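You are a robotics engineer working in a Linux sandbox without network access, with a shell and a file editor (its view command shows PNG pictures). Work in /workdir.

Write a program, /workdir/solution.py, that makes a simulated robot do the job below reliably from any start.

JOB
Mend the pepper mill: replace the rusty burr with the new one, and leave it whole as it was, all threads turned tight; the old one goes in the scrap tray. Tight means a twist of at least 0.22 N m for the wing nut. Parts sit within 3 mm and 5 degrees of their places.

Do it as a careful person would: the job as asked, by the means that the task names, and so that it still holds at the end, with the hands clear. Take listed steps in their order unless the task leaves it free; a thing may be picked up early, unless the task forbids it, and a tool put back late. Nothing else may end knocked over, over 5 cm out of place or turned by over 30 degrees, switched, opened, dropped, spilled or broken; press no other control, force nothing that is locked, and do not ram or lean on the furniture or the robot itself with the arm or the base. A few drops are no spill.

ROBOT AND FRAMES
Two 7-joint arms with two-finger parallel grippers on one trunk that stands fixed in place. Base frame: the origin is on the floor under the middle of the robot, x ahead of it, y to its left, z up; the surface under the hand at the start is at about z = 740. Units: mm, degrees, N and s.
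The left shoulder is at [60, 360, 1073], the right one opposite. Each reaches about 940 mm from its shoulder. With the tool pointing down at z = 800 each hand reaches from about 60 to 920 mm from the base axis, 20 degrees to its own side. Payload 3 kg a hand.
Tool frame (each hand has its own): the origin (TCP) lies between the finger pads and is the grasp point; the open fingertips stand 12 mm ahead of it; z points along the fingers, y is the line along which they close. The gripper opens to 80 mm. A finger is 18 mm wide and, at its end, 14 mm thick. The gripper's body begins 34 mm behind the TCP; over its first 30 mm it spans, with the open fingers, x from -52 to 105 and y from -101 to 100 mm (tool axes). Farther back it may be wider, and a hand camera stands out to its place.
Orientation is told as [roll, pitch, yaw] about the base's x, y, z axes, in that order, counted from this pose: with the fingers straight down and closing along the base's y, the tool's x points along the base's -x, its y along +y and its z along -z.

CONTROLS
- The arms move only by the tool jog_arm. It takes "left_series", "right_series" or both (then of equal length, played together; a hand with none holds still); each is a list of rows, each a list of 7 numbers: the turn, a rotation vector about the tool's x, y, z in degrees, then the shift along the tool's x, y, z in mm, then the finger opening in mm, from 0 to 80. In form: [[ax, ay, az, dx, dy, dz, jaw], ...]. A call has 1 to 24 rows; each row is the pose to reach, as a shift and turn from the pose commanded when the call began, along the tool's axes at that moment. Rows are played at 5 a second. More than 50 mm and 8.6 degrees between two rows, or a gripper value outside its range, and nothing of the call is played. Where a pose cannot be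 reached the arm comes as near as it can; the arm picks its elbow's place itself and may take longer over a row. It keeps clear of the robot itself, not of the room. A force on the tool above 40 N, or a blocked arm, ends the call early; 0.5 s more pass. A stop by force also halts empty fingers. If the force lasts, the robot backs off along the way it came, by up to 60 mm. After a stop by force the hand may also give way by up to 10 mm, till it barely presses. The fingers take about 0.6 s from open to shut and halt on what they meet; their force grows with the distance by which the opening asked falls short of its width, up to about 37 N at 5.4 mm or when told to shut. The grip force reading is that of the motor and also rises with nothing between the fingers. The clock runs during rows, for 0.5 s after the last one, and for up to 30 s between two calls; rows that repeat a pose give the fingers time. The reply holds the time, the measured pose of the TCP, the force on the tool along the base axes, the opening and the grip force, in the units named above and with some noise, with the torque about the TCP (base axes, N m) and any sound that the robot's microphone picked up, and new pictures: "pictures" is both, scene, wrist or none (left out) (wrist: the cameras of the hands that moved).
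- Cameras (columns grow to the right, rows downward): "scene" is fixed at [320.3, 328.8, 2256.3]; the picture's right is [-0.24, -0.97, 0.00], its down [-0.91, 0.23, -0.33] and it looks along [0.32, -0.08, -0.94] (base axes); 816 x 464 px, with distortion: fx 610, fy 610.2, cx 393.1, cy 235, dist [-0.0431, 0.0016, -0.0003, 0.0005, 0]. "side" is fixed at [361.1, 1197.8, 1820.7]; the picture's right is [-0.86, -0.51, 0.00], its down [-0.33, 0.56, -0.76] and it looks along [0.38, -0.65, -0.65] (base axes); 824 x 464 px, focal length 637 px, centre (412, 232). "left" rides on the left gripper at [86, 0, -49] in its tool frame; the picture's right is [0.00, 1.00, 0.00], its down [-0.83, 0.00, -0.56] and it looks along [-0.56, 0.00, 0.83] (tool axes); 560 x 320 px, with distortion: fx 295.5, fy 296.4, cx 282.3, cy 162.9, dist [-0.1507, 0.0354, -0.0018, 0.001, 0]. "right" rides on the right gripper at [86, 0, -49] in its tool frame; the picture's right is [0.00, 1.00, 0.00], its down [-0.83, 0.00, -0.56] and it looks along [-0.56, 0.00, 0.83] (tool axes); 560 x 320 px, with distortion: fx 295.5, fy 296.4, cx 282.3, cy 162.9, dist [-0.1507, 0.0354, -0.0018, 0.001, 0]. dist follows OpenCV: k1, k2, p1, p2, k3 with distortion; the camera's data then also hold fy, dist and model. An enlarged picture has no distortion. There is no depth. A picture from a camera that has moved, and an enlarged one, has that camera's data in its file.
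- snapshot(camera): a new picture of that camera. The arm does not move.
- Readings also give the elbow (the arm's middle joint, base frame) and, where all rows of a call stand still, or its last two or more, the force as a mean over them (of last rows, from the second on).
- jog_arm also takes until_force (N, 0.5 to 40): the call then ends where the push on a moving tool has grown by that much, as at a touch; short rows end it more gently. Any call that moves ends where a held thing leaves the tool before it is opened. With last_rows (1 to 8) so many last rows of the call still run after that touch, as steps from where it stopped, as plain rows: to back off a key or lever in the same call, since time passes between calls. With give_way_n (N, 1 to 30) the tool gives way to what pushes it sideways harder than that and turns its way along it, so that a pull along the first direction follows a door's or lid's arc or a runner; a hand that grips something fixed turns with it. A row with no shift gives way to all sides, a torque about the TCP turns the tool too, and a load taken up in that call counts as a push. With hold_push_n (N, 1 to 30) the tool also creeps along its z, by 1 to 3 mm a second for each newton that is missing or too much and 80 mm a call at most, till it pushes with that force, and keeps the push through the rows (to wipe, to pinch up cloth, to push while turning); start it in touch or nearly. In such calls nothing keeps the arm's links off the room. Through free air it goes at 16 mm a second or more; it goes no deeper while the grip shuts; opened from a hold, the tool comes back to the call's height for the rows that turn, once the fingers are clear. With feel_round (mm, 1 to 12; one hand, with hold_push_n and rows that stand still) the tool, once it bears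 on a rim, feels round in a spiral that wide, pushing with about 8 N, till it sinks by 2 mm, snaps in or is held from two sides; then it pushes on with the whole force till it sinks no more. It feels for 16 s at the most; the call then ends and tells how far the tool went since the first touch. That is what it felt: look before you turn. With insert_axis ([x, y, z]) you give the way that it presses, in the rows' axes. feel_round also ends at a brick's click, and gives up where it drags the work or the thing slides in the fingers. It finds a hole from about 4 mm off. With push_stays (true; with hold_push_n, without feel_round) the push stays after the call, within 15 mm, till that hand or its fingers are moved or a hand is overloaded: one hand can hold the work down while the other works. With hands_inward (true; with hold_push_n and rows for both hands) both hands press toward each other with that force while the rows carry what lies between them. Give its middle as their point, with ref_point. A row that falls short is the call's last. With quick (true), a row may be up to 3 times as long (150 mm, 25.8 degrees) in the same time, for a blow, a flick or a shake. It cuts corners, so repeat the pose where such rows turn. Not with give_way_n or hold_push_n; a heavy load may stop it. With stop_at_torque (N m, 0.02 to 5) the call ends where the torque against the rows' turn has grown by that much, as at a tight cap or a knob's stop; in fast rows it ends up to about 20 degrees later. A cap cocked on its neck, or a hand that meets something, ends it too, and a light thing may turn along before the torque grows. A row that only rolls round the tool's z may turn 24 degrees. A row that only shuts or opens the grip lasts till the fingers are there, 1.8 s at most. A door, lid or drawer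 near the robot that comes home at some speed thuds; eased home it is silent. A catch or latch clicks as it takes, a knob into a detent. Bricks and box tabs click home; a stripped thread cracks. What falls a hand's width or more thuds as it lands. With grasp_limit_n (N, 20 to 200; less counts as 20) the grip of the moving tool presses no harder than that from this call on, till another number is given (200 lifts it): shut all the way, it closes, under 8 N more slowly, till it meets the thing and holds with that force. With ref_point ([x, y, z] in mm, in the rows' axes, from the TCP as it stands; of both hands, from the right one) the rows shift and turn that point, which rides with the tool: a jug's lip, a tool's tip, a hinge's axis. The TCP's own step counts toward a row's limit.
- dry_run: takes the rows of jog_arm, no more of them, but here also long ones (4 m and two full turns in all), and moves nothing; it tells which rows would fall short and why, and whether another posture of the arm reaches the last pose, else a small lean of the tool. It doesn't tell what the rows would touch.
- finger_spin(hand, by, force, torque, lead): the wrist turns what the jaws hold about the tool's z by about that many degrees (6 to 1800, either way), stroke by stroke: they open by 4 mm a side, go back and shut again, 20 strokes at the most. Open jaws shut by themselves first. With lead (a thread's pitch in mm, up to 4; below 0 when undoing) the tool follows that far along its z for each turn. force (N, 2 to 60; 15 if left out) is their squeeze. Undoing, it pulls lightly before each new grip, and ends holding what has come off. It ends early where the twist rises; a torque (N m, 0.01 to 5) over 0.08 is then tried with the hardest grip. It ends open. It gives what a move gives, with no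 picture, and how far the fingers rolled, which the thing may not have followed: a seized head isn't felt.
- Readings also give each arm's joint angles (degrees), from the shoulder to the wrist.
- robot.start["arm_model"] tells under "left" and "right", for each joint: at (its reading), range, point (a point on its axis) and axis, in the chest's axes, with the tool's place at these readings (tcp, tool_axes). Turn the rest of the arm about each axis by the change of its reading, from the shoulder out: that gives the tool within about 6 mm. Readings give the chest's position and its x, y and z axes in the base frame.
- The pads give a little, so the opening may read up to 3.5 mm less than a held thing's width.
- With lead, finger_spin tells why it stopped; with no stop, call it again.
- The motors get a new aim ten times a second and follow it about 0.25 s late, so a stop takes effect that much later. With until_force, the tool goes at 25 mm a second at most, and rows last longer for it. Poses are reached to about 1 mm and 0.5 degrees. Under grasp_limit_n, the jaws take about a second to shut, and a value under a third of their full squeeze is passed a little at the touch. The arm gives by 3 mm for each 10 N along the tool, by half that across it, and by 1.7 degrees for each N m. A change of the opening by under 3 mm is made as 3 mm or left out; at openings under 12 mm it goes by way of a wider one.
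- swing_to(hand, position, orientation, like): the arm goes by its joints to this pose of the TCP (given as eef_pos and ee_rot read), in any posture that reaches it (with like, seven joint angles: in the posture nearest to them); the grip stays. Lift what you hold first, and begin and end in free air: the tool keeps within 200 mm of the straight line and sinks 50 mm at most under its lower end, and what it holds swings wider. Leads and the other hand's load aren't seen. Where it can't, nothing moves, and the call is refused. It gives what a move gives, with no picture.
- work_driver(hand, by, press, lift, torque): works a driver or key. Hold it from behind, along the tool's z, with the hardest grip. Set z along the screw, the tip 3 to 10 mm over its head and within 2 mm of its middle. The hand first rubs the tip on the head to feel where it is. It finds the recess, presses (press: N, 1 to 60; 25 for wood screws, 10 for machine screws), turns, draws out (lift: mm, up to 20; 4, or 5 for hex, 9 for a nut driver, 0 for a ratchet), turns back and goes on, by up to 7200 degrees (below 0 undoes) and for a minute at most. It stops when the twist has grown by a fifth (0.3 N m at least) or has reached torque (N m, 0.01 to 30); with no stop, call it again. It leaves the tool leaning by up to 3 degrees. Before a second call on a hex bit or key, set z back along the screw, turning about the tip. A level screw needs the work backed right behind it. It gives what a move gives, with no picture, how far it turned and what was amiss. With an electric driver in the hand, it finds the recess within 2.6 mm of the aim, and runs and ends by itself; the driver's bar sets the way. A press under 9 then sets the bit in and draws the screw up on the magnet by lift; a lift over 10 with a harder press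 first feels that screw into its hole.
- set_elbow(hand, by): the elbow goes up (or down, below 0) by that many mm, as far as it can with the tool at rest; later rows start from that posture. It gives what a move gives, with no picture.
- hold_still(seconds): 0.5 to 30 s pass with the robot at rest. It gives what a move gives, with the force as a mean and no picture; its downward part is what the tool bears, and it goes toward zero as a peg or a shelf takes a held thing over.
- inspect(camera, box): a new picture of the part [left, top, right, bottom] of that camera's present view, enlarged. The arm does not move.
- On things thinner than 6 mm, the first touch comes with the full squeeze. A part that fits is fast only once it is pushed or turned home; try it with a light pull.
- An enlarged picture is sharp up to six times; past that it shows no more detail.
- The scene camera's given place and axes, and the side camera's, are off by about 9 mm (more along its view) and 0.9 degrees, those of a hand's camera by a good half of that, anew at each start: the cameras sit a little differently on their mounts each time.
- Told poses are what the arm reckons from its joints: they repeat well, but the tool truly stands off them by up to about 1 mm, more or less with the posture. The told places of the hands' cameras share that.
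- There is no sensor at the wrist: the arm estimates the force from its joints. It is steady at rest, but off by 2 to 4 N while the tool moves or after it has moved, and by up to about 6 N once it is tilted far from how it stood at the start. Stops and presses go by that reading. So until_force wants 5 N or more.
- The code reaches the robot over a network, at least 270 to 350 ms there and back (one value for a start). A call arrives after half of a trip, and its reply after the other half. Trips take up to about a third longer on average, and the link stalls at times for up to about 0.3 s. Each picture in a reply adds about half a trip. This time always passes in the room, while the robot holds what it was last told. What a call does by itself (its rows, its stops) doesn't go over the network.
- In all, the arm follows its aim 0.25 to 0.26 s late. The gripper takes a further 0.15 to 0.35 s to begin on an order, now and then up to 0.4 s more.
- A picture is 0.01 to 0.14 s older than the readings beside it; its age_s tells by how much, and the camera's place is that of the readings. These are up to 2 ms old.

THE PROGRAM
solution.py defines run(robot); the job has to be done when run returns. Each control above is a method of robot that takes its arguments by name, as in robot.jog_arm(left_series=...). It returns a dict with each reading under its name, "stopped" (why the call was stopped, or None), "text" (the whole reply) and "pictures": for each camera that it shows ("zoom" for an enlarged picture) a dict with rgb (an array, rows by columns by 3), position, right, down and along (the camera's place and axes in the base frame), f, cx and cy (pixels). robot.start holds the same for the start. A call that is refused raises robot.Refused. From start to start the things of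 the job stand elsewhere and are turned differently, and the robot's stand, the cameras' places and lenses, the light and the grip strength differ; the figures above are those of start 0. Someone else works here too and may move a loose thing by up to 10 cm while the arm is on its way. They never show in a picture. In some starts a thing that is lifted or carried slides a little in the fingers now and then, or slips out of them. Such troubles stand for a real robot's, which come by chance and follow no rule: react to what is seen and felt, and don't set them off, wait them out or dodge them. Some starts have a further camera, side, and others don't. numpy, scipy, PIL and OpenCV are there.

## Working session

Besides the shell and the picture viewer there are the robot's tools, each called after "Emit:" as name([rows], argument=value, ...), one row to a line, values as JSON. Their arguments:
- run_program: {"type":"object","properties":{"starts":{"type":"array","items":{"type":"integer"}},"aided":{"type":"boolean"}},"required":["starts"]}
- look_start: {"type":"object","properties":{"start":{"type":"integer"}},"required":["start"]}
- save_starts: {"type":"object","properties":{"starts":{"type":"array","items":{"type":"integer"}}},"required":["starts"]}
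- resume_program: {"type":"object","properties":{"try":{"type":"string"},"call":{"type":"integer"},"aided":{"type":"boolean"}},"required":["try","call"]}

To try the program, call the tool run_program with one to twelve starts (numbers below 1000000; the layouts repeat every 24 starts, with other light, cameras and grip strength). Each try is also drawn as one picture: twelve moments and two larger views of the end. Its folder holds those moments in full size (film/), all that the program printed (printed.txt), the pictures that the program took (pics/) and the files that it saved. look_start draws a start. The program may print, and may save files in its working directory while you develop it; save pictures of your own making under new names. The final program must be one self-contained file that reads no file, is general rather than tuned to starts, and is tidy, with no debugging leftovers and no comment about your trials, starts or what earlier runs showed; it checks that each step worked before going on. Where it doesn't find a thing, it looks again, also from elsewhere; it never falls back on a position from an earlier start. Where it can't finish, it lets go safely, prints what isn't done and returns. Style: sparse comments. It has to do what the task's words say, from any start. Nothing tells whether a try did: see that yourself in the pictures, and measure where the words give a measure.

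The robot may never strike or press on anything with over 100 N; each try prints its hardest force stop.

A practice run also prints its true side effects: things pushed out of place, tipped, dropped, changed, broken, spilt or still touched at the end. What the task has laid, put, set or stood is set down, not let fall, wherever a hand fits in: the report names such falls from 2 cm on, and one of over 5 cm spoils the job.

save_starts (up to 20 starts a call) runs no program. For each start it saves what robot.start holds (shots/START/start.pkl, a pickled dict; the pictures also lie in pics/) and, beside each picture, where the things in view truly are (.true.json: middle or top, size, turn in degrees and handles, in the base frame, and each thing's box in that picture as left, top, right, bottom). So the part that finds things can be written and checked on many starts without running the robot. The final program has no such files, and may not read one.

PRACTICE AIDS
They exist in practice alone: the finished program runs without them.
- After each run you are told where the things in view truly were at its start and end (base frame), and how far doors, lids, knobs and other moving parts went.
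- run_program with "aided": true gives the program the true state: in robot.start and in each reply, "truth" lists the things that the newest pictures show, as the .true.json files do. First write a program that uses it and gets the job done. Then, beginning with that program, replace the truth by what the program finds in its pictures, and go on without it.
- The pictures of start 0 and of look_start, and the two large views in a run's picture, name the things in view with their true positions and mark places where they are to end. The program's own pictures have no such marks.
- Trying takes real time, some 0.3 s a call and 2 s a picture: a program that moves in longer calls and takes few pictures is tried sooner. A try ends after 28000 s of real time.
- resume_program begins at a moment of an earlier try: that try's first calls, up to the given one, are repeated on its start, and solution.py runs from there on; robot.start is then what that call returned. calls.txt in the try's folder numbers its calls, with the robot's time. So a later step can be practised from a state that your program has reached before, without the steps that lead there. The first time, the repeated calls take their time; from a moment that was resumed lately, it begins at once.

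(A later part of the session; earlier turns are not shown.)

```bash
cd /workdir; ls; ls runs | tail -20; wc -l dev/src/*
```

```text
dev
pics
runs
shots
show.py
solution.py
start0
019_start0
020_start0
021_start0
022_start0
022_start11
022_start21
022_start3
022_start31
022_start42
023_start0
024_start0
025_start0
026_start0
027_start0
028_start1
028_start2
028_start3
028_start4
028_start5
028_start6
   79 dev/src/00_head.py
   96 dev/src/10_shapes.py
  248 dev/src/20_vision.py
  164 dev/src/30_arm.py
  526 dev/src/40_job.py
 1113 total
```

```bash
cd /workdir; cat dev/src/00_head.py dev/src/10_shapes.py
```

```text
"""Replace the rusty burr of a pepper mill with the new one and put the mill together again."""
from itertools import chain

import cv2
import numpy as np
from scipy.spatial import ConvexHull
from scipy.spatial.transform import Rotation
from scipy.special import expit

DOWN = np.diag([-1.0, 1.0, -1.0])
UP = np.array([0.0, 0.0, 1.0])
TABLE = 740.0


class Trouble(Exception):
    """A step did not work."""


# ---------------------------------------------------------------- frames

def frame(at=(0, 0, 0), yaw=0.0, pitch=0.0, roll=0.0):
    pose = np.eye(4)
    pose[:3, :3] = Rotation.from_euler("xyz", [roll, pitch, yaw], degrees=True).as_matrix()
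    pose[:3, 3] = at
    return pose


def tool_at(at, yaw, pitch=0.0, roll=0.0):
    pose = frame(at, yaw, pitch, roll)
    pose[:3, :3] = pose[:3, :3] @ DOWN
    return pose


def nudge(step):
    """The pose of a shift (mm) and a rotation vector (degrees)."""
    pose = np.eye(4)
    pose[:3, :3] = Rotation.from_rotvec(step[3:], degrees=True).as_matrix()
    pose[:3, 3] = step[:3]
    return pose


def inverse(pose):
    back = np.eye(4)
    back[:3, :3] = pose[:3, :3].T
    back[:3, 3] = -pose[:3, :3].T @ pose[:3, 3]
    return back


def apply(pose, points):
    return np.asarray(points, float) @ pose[:3, :3].T + pose[:3, 3]


def raised(pose, by):
    return frame((0, 0, by)) @ pose


def yaw_of(pose):
    return np.degrees(np.arctan2(pose[1, 0], pose[0, 0]))


def tilt_of(pose):
    return np.degrees(np.arccos(np.clip(pose[2, 2], -1, 1)))


def heading(vector):
    return np.degrees(np.arctan2(vector[1], vector[0]))


def unit(angle):
    return np.array([np.cos(np.radians(angle)), np.sin(np.radians(angle)), 0.0])


def nearest(angle, to, period=360.0):
    return to + (angle - to + period / 2) % period - period / 2


def apart(a, b):
    return float(np.hypot(a[0] - b[0], a[1] - b[1]))


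# ---------------------------------------------------------------- shapes

class Solid:
    """A convex piece of a part, in the part's frame."""

    def __init__(self, colour, points):
        hull = ConvexHull(points)
        self.colour = colour
        self.points = hull.points[hull.vertices]
        self.planes = np.unique(hull.equations.round(5), axis=0)

    def met_at(self, eye, ends):
        """Where the rays from the eye enter the solid (1 at their ends), or infinity."""
        rate = (ends - eye) @ self.planes[:, :3].T
        with np.errstate(divide="ignore", invalid="ignore"):
            t = -(self.planes[:, :3] @ eye + self.planes[:, 3]) / rate
        enter = np.where(rate < 0, t, -np.inf).max(axis=1)
        leave = np.where(rate >= 0, t, np.inf).min(axis=1)
        return np.where((enter < leave) & (leave > 0), enter, np.inf)


def turned(colour, profile, x=0.0, sides=36):
    a = (np.arange(sides) + 0.5) * 2 * np.pi / sides
    return Solid(colour, [(x + r * c, r * s, z) for z, r in profile for c, s in zip(np.cos(a), np.sin(a))])


def slab(colour, xs, ys, zs):
    return Solid(colour, [(x, y, z) for x in xs for y in ys for z in zs])


def plate(colour, outline, half):
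    return Solid(colour, [(x, y, z) for x, z in outline for y in (-half, half)])


def burr_solids(colour):
    return [turned(colour, [(0, 2), (2.7, 4), (15, 4)]), turned(colour, [(15, 19), (17, 19), (41, 9.8)]),
            turned(colour, [(40, 6), (118, 6)]), turned(colour, [(118, 5.4), (136, 5.4)], sides=12)]


def fingers(gap):
    return [Solid(None, [(x, side * (gap / 2 + y), z) for z, half, back in ((12, 8, 14), (5, 9.5, 16), (-34, 10, 28))
                         for x in (-half, half) for y in (0.3, back)]) for side in (-1, 1)]


WING = [(6, 1), (15.8, 7.2), (18.4, 17.2), (16.2, 20.6), (11.1, 20.6), (7.1, 12)]
NUT = [turned("brass", [(0, 9), (11.1, 7.8)]), plate("brass", WING, 1.7), plate("brass", [(-x, z) for x, z in WING], 1.7)]
CRANK = [turned("black", [(0, 11.5), (13.8, 11.5)]), slab("black", (0, 81.5), (-6.8, 6.8), (0, 5)),
         turned("rust", [(10, 8), (15.6, 12.5), (29.6, 12.5), (32.6, 10.7)], x=74),
         turned("black", [(5, 6.5), (10, 6.5)], x=74, sides=12)]
BRIDGE = [slab("red", (-74, 74), (-11.8, 11.8), (0, 9.9)), turned("red", [(9.9, 11.9), (22, 11.9)])]
HOPPER = [turned("green", [(0, 28), (30.3, 28)]), turned("green", [(30.3, 28), (50.2, 46), (63.8, 46)], sides=48)]
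BLOCK = [slab("wood", (-32, 32), (-32, 32), (0, 20))]
TRAY = [Solid("grey", [(sx * (77 + r * np.cos(a)), sy * (47.5 + r * np.sin(a)), z) for z, r in ((0, 11), (27.6, 12.5))
                       for sx in (-1, 1) for sy in (-1, 1) for a in np.linspace(0, np.pi / 2, 5)])]
BASE = [slab("rust", (-98, 98), (-70, 70), (0, 11)), slab("black", (-80, 80), (-60, 60), (11, 68)),
        turned("black", [(68, 33.8), (74, 33.8)]),
        *[turned(colour, profile, x=x, sides=12) for x in (-60, 60)
          for colour, profile in (("black", [(68, 6), (132, 6)]), ("steel", [(132, 4), (156, 4)]))]]


def moved(solids, pose):
    return [Solid(solid.colour, apply(pose, solid.points)) for solid in solids]


TOP = moved(BRIDGE, frame(132 * UP)) + moved(HOPPER, frame(68 * UP))
STOCK = BLOCK + moved(burr_solids(None), frame(5 * UP))


def lattice(xs, ys, zs, step=9.0):
    axes = [np.linspace(a, b, int(np.ceil((b - a) / step)) + 1) for a, b in (xs, ys, zs)]
    return np.stack(np.meshgrid(*axes), axis=-1).reshape(-1, 3)


HAND = np.concatenate([lattice((-20, 20), (-101, 101), (-100, -34)), lattice((-52, -20), (-25, 25), (-100, -45)),
                       lattice((20, 70), (-10, 10), (-90, -60)), lattice((68, 106), (-22, 22), (-90, -42)),
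                       lattice((-45, 45), (-45, 45), (-210, -100), 12.0)])


def hand_points(gap):
    finger = np.concatenate([lattice((-9, 9), (0, 14), (0, 12), 7.0), lattice((-9, 9), (0, 22), (-34, 0), 7.0)])
    finger = finger + (0, gap / 2, 0)
    return np.concatenate([finger, finger * (1, -1, 1), HAND])


def clearance(points, obstacles):
    """The least distance from the points to the obstacles, counted up to 30 mm."""
    least = 30.0
    for solids, pose in obstacles:
        local = apply(inverse(pose), points)
        for solid in solids:
            near = local[np.all((local > solid.points.min(axis=0) - 30) & (local < solid.points.max(axis=0) + 30), axis=1)]
            if len(near):
                least = min(least, (near @ solid.planes[:, :3].T + solid.planes[:, 3]).max(axis=1).min())
    return least
```

```bash
cd /workdir; cat dev/src/20_vision.py dev/src/30_arm.py
```

```text
# ---------------------------------------------------------------- pictures

def likeness(rgb, table, loose=False):
    """How much the pixels look like each colour (0 to 1), judged against the table's colour."""
    tone = np.log((rgb * (table.mean() / table) + 12) / (table.mean() + 12))
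    warm, yellow, light = tone[..., 0] - tone[..., 1], tone[..., 1] - tone[..., 2], tone.max(axis=-1)
    dark = expit((-light - 0.85) / 0.12)
    wood = expit((yellow - 0.17) / 0.04) * expit((0.33 - warm) / 0.04) * expit((warm - 0.05) / 0.03)
    return {
        "red": expit((warm - yellow - (0.12 if loose else 0.55)) / 0.06) * expit((warm - (0.2 if loose else 0.35)) / 0.05),
        "green": expit((-warm - 0.17) / 0.04) * expit((yellow + 0.08) / 0.05),
        "brass": expit((yellow - 0.3) / 0.06) * expit((yellow - warm - 0.1) / 0.06),
        "wood": wood,
        "rust": expit((warm - 0.3) / 0.05) * expit((yellow - 0.05) / 0.06) * expit((warm - yellow + 0.1) / 0.06),
        "black": dark * expit((0.25 - np.abs(warm)) / 0.06),
        "grey": np.maximum(expit((-yellow - 0.09) / 0.025), expit((-light - 0.55) / 0.08)) * expit((0.12 - np.abs(warm)) / 0.04),
        "steel": expit((light + 1.15) / 0.1) * (1 - wood),
        "table": expit((0.13 - np.hypot(warm, yellow)) / 0.02) * expit((light + 0.6) / 0.08),
    }


class View:
    """A picture with its camera; `fix` is the camera's pose relative to the told one."""

    def __init__(self, picture, fix, tint=None):
        self.rgb = np.asarray(picture["rgb"], np.float32)
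        self.told = np.eye(4)
        axes = np.array([picture["right"], picture["down"], picture["along"]], float).T
        self.told[:3, :3] = Rotation.from_matrix(axes).as_matrix()
        self.told[:3, 3] = picture["position"]
        self.pose = self.told @ fix
        self.focal = np.array([picture["f"], picture.get("fy", picture["f"])], float)
        self.centre = np.array([picture["cx"], picture["cy"]], float)
        self.dist = np.array(picture.get("dist", np.zeros(5)), float)
        self.size = np.array(self.rgb.shape[1::-1])
        self.fingers = []
        pixels = self.rgb[::4, ::4].reshape(-1, 3)
        pale = pixels[pixels.min(axis=1) > max(0.68 * pixels.max(axis=1).mean(), 40)]
        level = np.median(pale if len(pale) > 200 else pixels, axis=0) + 1
        self.table = (level if tint is None else tint * level.mean()).astype(np.float32)
        self.tint = self.table / self.table.mean()

    def distort(self, flat):
        k1, k2, p1, p2, k3 = self.dist
        x, y = flat[..., 0], flat[..., 1]
        r2 = x * x + y * y
        gain = 1 + r2 * (k1 + r2 * (k2 + r2 * k3))
        bent = np.stack([x * gain + 2 * p1 * x * y + p2 * (r2 + 2 * x * x),
                         y * gain + 2 * p2 * x * y + p1 * (r2 + 2 * y * y)], axis=-1)
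        return bent * self.focal + self.centre

    def project(self, points, pose=None):
        local = apply(inverse(self.pose if pose is None else pose), points)
        return self.distort(local[..., :2] / np.maximum(local[..., 2:], 1.0))

    def shows(self, pixels, margin=0):
        return np.all((pixels >= margin) & (pixels <= self.size - 1 - margin), axis=-1)

    def point(self, pixel, z):
        """The point at height z that a pixel shows."""
        flat = (np.asarray(pixel, float) - self.centre) / self.focal
        for _ in range(8):
            flat = flat + (pixel - self.distort(flat)) / self.focal
        ray = self.pose[:3, :3] @ np.append(flat, 1.0)
        return self.pose[:3, 3] + ray * (z - self.pose[2, 3]) / min(ray[2], -1e-3)

    def scale(self, point):
        """Pixels per millimetre at a point."""
        return self.focal[0] / max(apply(inverse(self.pose), point)[2], 1.0)

    def sample(self, pixels):
        pixels = np.ascontiguousarray(pixels, np.float32)
        return cv2.remap(self.rgb, pixels[..., 0], pixels[..., 1], cv2.INTER_LINEAR, borderMode=cv2.BORDER_REPLICATE)


def outline(view, solids, pose, others=(), spacing=3.0):
    """Points on the visible outline of each colour: in the part's frame, with picture normals."""
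    to_camera = inverse(view.pose) @ pose
    points, normals, owners = [], [], []
    for index, solid in enumerate(solids):
        local = apply(to_camera, solid.points)
        ahead = local[:, 2] > 5
        if solid.colour is None or ahead.sum() < 3:
            continue
        flat = local[ahead, :2] / local[ahead, 2:]
        ring = cv2.convexHull((flat * view.focal).astype(np.float32), returnPoints=False).ravel()
        ring = np.append(ring, ring[0])
        sides = np.diff(flat[ring], axis=0)
        run = np.append(0, np.cumsum(np.linalg.norm(sides, axis=1))) * view.focal[0]
        at = np.arange(spacing / 2, run[-1], max(spacing, run[-1] / 400))
        side = np.searchsorted(run, at) - 1
        share = ((at - run[side]) / np.diff(run)[side])[:, None]
        corners, depth = solid.points[ahead][ring], local[ahead, 2:][ring]
        near, far = (1 - share) / depth[side], share / depth[side + 1]
        points.append((corners[side] * near + corners[side + 1] * far) / (near + far))
        normals.append(np.stack([sides[side, 1], -sides[side, 0]], axis=1))
        owners.append(np.full(len(at), index))
    if not points:
        return np.zeros((0, 3)), np.zeros((0, 2)), np.zeros(0, object)
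    points, normals, owners = np.concatenate(points), np.concatenate(normals), np.concatenate(owners)
    normals /= np.linalg.norm(normals, axis=1, keepdims=True)
    colours = np.array([solid.colour for solid in solids], object)[owners]

    local = apply(to_camera, points)
    flat = local[:, :2] / local[:, 2:]
    pixels = view.distort(flat)
    along = view.distort(flat + 1e-3 * np.stack([-normals[:, 1], normals[:, 0]], axis=1)) - pixels
    keep = view.shows(pixels, 4) & (np.abs(flat).max(axis=1) < 1.5)
    beside = local + np.pad(normals, ((0, 0), (0, 1))) * local[:, 2:] * 2.0 / view.focal[0]
    for group, place in [(solids, pose), *others, *view.fingers]:
        back = inverse(place) @ view.pose
        for index, solid in enumerate(group):
            test = keep & (owners != index) if group is solids and place is pose else keep.copy()
            met = solid.met_at(back[:3, 3], apply(back, beside[test]))
            blends = (colours[test] == solid.colour) | (solid.colour is None)
            keep[test] = met >= np.where(blends, np.inf, 0.995)
    normals = np.stack([along[:, 1], -along[:, 0]], axis=1) / np.linalg.norm(along, axis=1, keepdims=True)
    return points[keep], normals[keep], colours[keep]


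def edges(view, pixels, normals, colours, reach):
    """Along each normal, the offset (pixels) at which the colour ends, and whether it does."""
    steps = np.arange(-np.ceil(reach) - 3.5, np.ceil(reach) + 3.6, 0.5)
    line = pixels[:, None] + normals[:, None] * steps[None, :, None]
    across = np.stack([-normals[:, 1], normals[:, 0]], axis=1)[:, None]
    strip = sum(view.sample(line + k * across) for k in (-0.8, 0, 0.8)) / 3
    like = likeness(strip, view.table, loose=True)
    member = np.zeros(strip.shape[:2], np.float32)
    for colour in set(colours):
        member[colours == colour] = like[colour][colours == colour]
    smooth = cv2.GaussianBlur(128 * (strip / 128) ** 2, (7, 1), 1.3)
    slope = np.linalg.norm(np.gradient(smooth, axis=1), axis=2)
    mean = cv2.blur(member, (5, 1))
    fall = np.clip(np.roll(mean, 4, axis=1) - np.roll(mean, -4, axis=1), 0, 1)
    peak = (slope >= np.roll(slope, 1, axis=1)) & (slope >= np.roll(slope, -1, axis=1))
    worth = peak * fall * np.sqrt(slope) * (np.abs(steps) <= reach) * np.exp(-0.5 * (steps / reach) ** 2)
    best, row = np.clip(worth.argmax(axis=1), 1, len(steps) - 2), np.arange(len(pixels))
    a, b, c = (slope[row, best + k] for k in (-1, 0, 1))
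    offset = steps[best] + 0.25 * (a - c) / np.minimum(a - 2 * b + c, -1e-6)
    found = (worth[row, best] > 0) & (fall[row, best] > 0.3) & (b > 0.4)
    return np.where(found, offset, 0.0), found


def fit(solids, pose, views, slack, reach=6.0, pivot=None, others=(), camera_slack=(0,) * 6):
    """Fit a part's outline to the views. `slack` is the doubt in its pose (mm, degrees) in the
    pivot's frame, `reach` how far (mm) to search. Returns the pose and the share of the outline found."""
    pivot = pose if pivot is None else pivot
    doubt = np.array([*slack, *camera_slack], float)
    free = np.flatnonzero(doubt)
    cameras, within = [view.pose for view in views], inverse(pivot) @ pose
    state, share = np.zeros(12), 0.0

    def placed(x):
        return pivot @ nudge(x[:6]) @ within

    def offsets(x, marks):
        part, fix = placed(x), nudge(x[6:])
        return np.concatenate([((view.project(apply(part, points), camera @ fix) - goals) * normals).sum(axis=1)
                               for view, camera, points, normals, goals in marks])

    for narrow in (1.0, 0.7, 0.4, 0.2, 0.1, 0.0):
        part, marks, total, widths = placed(state), [], 0, []
        for view, camera in zip(views, cameras):
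            points, normals, colours = outline(view, solids, part, others)
            if len(points):
                pixels = view.project(apply(part, points))
                width = float(np.clip(narrow * reach * view.scale(apply(part, points.mean(axis=0))), 3.0, 60.0))
                offset, found = edges(view, pixels, normals, colours, width)
                goals = pixels + normals * offset[:, None]
                marks.append((view, camera, points[found], normals[found], goals[found]))
                widths.append(np.full(found.sum(), width))
                total += len(points)
        if sum(map(len, widths)) < 12:
            return pose, 0.0
        tolerance = 0.25 * np.concatenate(widths)
        for _ in range(3):
            miss = offsets(state, marks)
            weight = 0.25 / (1 + (miss / tolerance) ** 2) / np.maximum(tolerance / 3, 1) ** 2
            rates = np.stack([(offsets(state + 0.01 * np.eye(12)[k], marks) - miss) / 0.01 for k in free], axis=1)
            stiffness = rates.T @ (rates * weight[:, None]) + np.diag(doubt[free] ** -2.0)
            state[free] -= np.linalg.solve(stiffness, rates.T @ (weight * miss) + state[free] / doubt[free] ** 2)
        for view, camera in zip(views, cameras):
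            view.pose = camera @ nudge(state[6:])
        share = np.sum(np.abs(offsets(state, marks)) < 1.5) / total
    return placed(state), share


def silhouette(view, solids, pose, corner, shape):
    mask = np.zeros(shape, np.uint8)
    for solid in solids:
        if apply(inverse(view.pose) @ pose, solid.points)[:, 2].min() > 5:
            pixels = np.clip(view.project(apply(pose, solid.points)) - corner, -2000, 2000)
            cv2.fillConvexPoly(mask, cv2.convexHull(np.round(pixels * 16).astype(np.int32)), 1, cv2.LINE_8, 4)
    return mask


def colour_mask(view, solids, known=()):
    """Where the picture has a part's colours, and where it is not taken up by the fingers or known things."""
    like = likeness(cv2.GaussianBlur(view.rgb, (0, 0), 0.7), view.table)
    mask = np.max([like[colour] for colour in {solid.colour for solid in solids}], axis=0) > 0.5
    taken = np.zeros(mask.shape, np.uint8)
    for group, pose in [*known, *view.fingers]:
        taken |= silhouette(view, group, pose, (0, 0), mask.shape)
    visible = cv2.dilate(taken, np.ones((5, 5), np.uint8)) == 0
    return mask & visible, visible


def overlap(view, solids, pose, mask, visible):
    """How well a part's silhouette covers the mask about it (0 to 1)."""
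    pixels = view.project(apply(pose, np.concatenate([solid.points for solid in solids])))
    pad = 4 + 0.15 * np.ptp(pixels, axis=0).max()
    low = np.clip(pixels.min(axis=0) - pad, 0, view.size).astype(int)
    high = np.clip(pixels.max(axis=0) + pad, 0, view.size).astype(int)
    if np.any(high <= low):
        return 0.0
    window = np.s_[low[1]:high[1], low[0]:high[0]]
    drawn = (silhouette(view, solids, pose, low, mask[window].shape) > 0) & visible[window]
    return (drawn & mask[window]).sum() / max((drawn | mask[window]).sum(), 1)


def sightings(view, solids, rests, known=(), step=15):
    """Poses that explain the patches of a part's colours, as (overlap, pose), the best first."""
    mask, visible = colour_mask(view, solids, known)
    corners = np.concatenate([solid.points for solid in solids])
    middle, length = (corners.min(axis=0) + corners.max(axis=0)) / 2, np.ptp(corners, axis=0).max()
    height = apply(rests[0], middle)[2]
    joined = cv2.morphologyEx(mask.astype(np.uint8), cv2.MORPH_CLOSE, np.ones((5, 5), np.uint8))
    count, labels, stats, centres = cv2.connectedComponentsWithStats(joined)
    found = []
    for k in range(1, count):
        spot = view.point(centres[k], height)
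        extent = stats[k, 2:4].max() / view.scale(spot)
        if stats[k, 4] < 12 or not 0.25 * length < extent < 2.2 * length or not 300 < apart(spot, (0, 0)) < 1100:
            continue
        rows, columns = np.nonzero(labels == k)
        aim = view.point(np.array([columns.min() + columns.max(), rows.min() + rows.max()]) / 2, height)
        for rest in rests:
            poses = []
            for yaw in range(0, 360, step):
                pose = frame(yaw=yaw) @ rest
                pose[:2, 3] += aim[:2] - apply(pose, middle)[:2]
                pixels = view.project(apply(pose, corners))
                pose[:2, 3] += (aim - view.point((pixels.min(axis=0) + pixels.max(axis=0)) / 2, height))[:2]
                poses.append((overlap(view, solids, pose, mask, visible), pose))
            found += sorted(poses, key=lambda entry: -entry[0])[:2]
    return sorted(found, key=lambda entry: -entry[0])


# ---------------------------------------------------------------- arms

class Slipped(Trouble):
    """The held part is no longer in the fingers."""


class Arm:
    def __init__(self, robot, side):
        self.robot, self.side, self.reply = robot, side, robot.start
        self.sign = 1 if side == "left" else -1
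        model = robot.start["arm_model"][side]
        self.shoulder = np.add(robot.start["chest position"], model["point"][0])
        self.easy_joints = [float(angle) for angle in model["at"]]
        self.jaw, self.width = 80.0, None
        self.fix, self.tint = np.eye(4), None

    def read(self, name):
        return np.array(self.reply[f"{self.side}_{name}"], float)

    @property
    def pose(self):
        roll, pitch, yaw = self.read("ee_rot")
        return tool_at(self.read("eef_pos"), yaw, pitch, roll)

    @property
    def at(self):
        return self.read("eef_pos")

    @property
    def gap(self):
        return float(self.read("finger_gap"))

    def bearing(self, point):
        return heading(np.asarray(point)[:2] - self.shoulder[:2])

    def angles(self, pose):
        """Roll, pitch and yaw, with the yaw unwound as the last joint's range requires."""
        roll, pitch, yaw = Rotation.from_matrix(pose[:3, :3] @ DOWN).as_euler("xyz", degrees=True)
        return np.array([roll, pitch, nearest(yaw, self.bearing(pose[:3, 3]) - 45 * self.sign)])

    def spare_reach(self, pose):
        flange = pose[:3, 3] - 207 * pose[:3, 2] - self.shoulder
        along = flange @ pose[:3, 2]
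        return 719 - np.hypot(along, np.linalg.norm(flange - along * pose[:3, 2]) - 88)

    def reaches(self, pose):
        turn = self.sign * (self.angles(pose)[2] - self.bearing(pose[:3, 3]))
        return self.spare_reach(pose) > 3 and -197 < turn < 112 and apart(pose[:3, 3], self.shoulder) > 280

    def drawn_in(self, pose):
        """The pose, drawn toward the shoulder as far as the arm's reach demands."""
        while self.spare_reach(pose) < 5 and apart(pose[:3, 3], self.shoulder) > 400:
            pose = frame(-2 * unit(self.bearing(pose[:3, 3]))) @ pose
        return pose

    def play(self, rows, **options):
        rows = [[float(value) for value in row] for row in rows]
        self.reply = self.robot.jog_arm(**{f"{self.side}_series": rows}, **options)
        self.jaw = rows[-1][6]
        stopped = self.reply["stopped"]
        if self.width is not None and self.jaw == 0:
            if stopped and "left the tool" in stopped:
                self.reply = self.robot.hold_still(seconds=0.8)
            if self.gap < 0.5 * self.width:
                self.width = None
                raise Slipped("a part slipped from the fingers")
        return stopped

    def shift(self, by, turn=0.0, pace=30.0, spin=8.0, rest=0, **options):
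        """Go on from the commanded pose by a shift in base axes and a roll, counted as seen from above."""
        step = np.concatenate([-turn * UP, self.pose[:3, :3].T @ np.asarray(by, float)])
        count = int(np.ceil(max(np.linalg.norm(by) / pace, abs(turn) / spin, 1)))
        rows = [[*step * min(k + 1, count) / count, self.jaw] for k in range(min(count + rest, 24))]
        return self.play(rows, **options)

    def move(self, goal, jaw=None, pace=42.0, rest=0, **options):
        """Go straight to a pose. Returns why the move was stopped, if it was."""
        jaw = self.jaw if jaw is None else jaw
        for _ in range(8):
            start = self.pose
            first, way = self.angles(start), goal[:3, 3] - start[:3, 3]
            turn = self.angles(goal) - first
            span = max(np.linalg.norm(way) / pace, np.linalg.norm(turn) / 8.0)
            legs = int(span // 19) + 1
            count = int(np.ceil(span / legs + (span > 1)))
            speeds = np.minimum(1.0, 0.5 + np.minimum(np.arange(count), np.arange(count)[::-1])) if count > 2 else np.ones(max(count, 1))
            rows = []
            for share in np.cumsum(speeds) / speeds.sum() / legs:
                roll, pitch, yaw = first + share * turn
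                step = inverse(start) @ tool_at(start[:3, 3] + share * way, yaw, pitch, roll)
                rows.append([*Rotation.from_matrix(step[:3, :3]).as_rotvec(degrees=True), *step[:3, 3], jaw])
            stopped = self.play(rows + rows[-1:] * rest * (legs == 1), **options)
            if stopped or legs == 1:
                return stopped
        return None

    def miss(self, goal):
        error = inverse(goal) @ self.pose
        return np.linalg.norm(error[:3, 3]), np.degrees(Rotation.from_matrix(error[:3, :3]).magnitude())

    def go(self, goal, jaw=None, pace=42.0):
        """Move through free air and make sure of arriving."""
        for _ in range(2):
            stopped = self.move(goal, jaw, pace)
            far, turned_off = self.miss(goal)
            if far < 5 and turned_off < 3:
                return
            if stopped and "short" not in stopped:
                raise Trouble(f"the {self.side} hand was stopped on its way: {stopped}")
        roll, pitch, yaw = self.angles(goal)
        try:
            self.reply = self.robot.swing_to(hand=self.side, position=goal[:3, 3].tolist(),
                                             orientation=[roll, pitch, nearest(yaw, 0.0)], like=self.easy_joints)
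        except self.robot.Refused as refusal:
            raise Trouble(f"the {self.side} hand cannot get to {goal[:3, 3].round()}") from refusal

    def settle(self, goal):
        for _ in range(3):
            far, turned_off = self.miss(goal)
            if far < 0.45 and turned_off < 0.25:
                break
            self.move(goal, rest=1)

    def lower(self, goal, force=6.0):
        """Go down toward a pose till something is felt. Returns the height left."""
        for _ in range(6):
            level = self.at[2]
            stopped = self.move(goal, pace=2.5 if level - goal[2, 3] < 45 else 4.5, until_force=force)
            if not stopped or level - self.at[2] < 1.5:
                break
        return self.at[2] - goal[2, 3]

    def travel(self, goal, jaw=None, height=990.0):
        """Go to a pose by way of a height that clears everything on the table."""
        if apart(self.at, goal[:3, 3]) > 25 or self.miss(goal)[1] > 20:
            if self.at[2] < height - 5:
                self.go(self.drawn_in(raised(self.pose, height - self.at[2])))
            if goal[2, 3] < height - 5:
                self.go(self.drawn_in(raised(goal, height - goal[2, 3])), jaw)
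        self.go(goal, jaw)

    def set_jaw(self, opening):
        self.width = None
        self.play([[0, 0, 0, 0, 0, 0, opening]] * 2)

    def clasp(self, low, high):
        """Shut the fingers and tell whether they hold something of the expected width."""
        self.set_jaw(0.0)
        if low < self.gap < high:
            self.width = self.gap
        return self.width is not None

    def look(self):
        self.play([[0, 0, 0, 0, 0, 0, self.jaw]], pictures="wrist")
        view = View(self.reply["pictures"][self.side], self.fix, self.tint)
        view.fingers = [(fingers(self.gap), self.pose)]
        return view

    def aimed_at(self, point, yaw, pitch, distance):
        """The tool pose from which the hand's camera has a point in the middle of its picture."""
        sight = np.array([86.0, 0.0, -49.0]) + distance * np.array([-0.56, 0.0, 0.83])
        return self.drawn_in(tool_at(point - tool_at((0, 0, 0), yaw, pitch)[:3, :3] @ sight, yaw, pitch))
```

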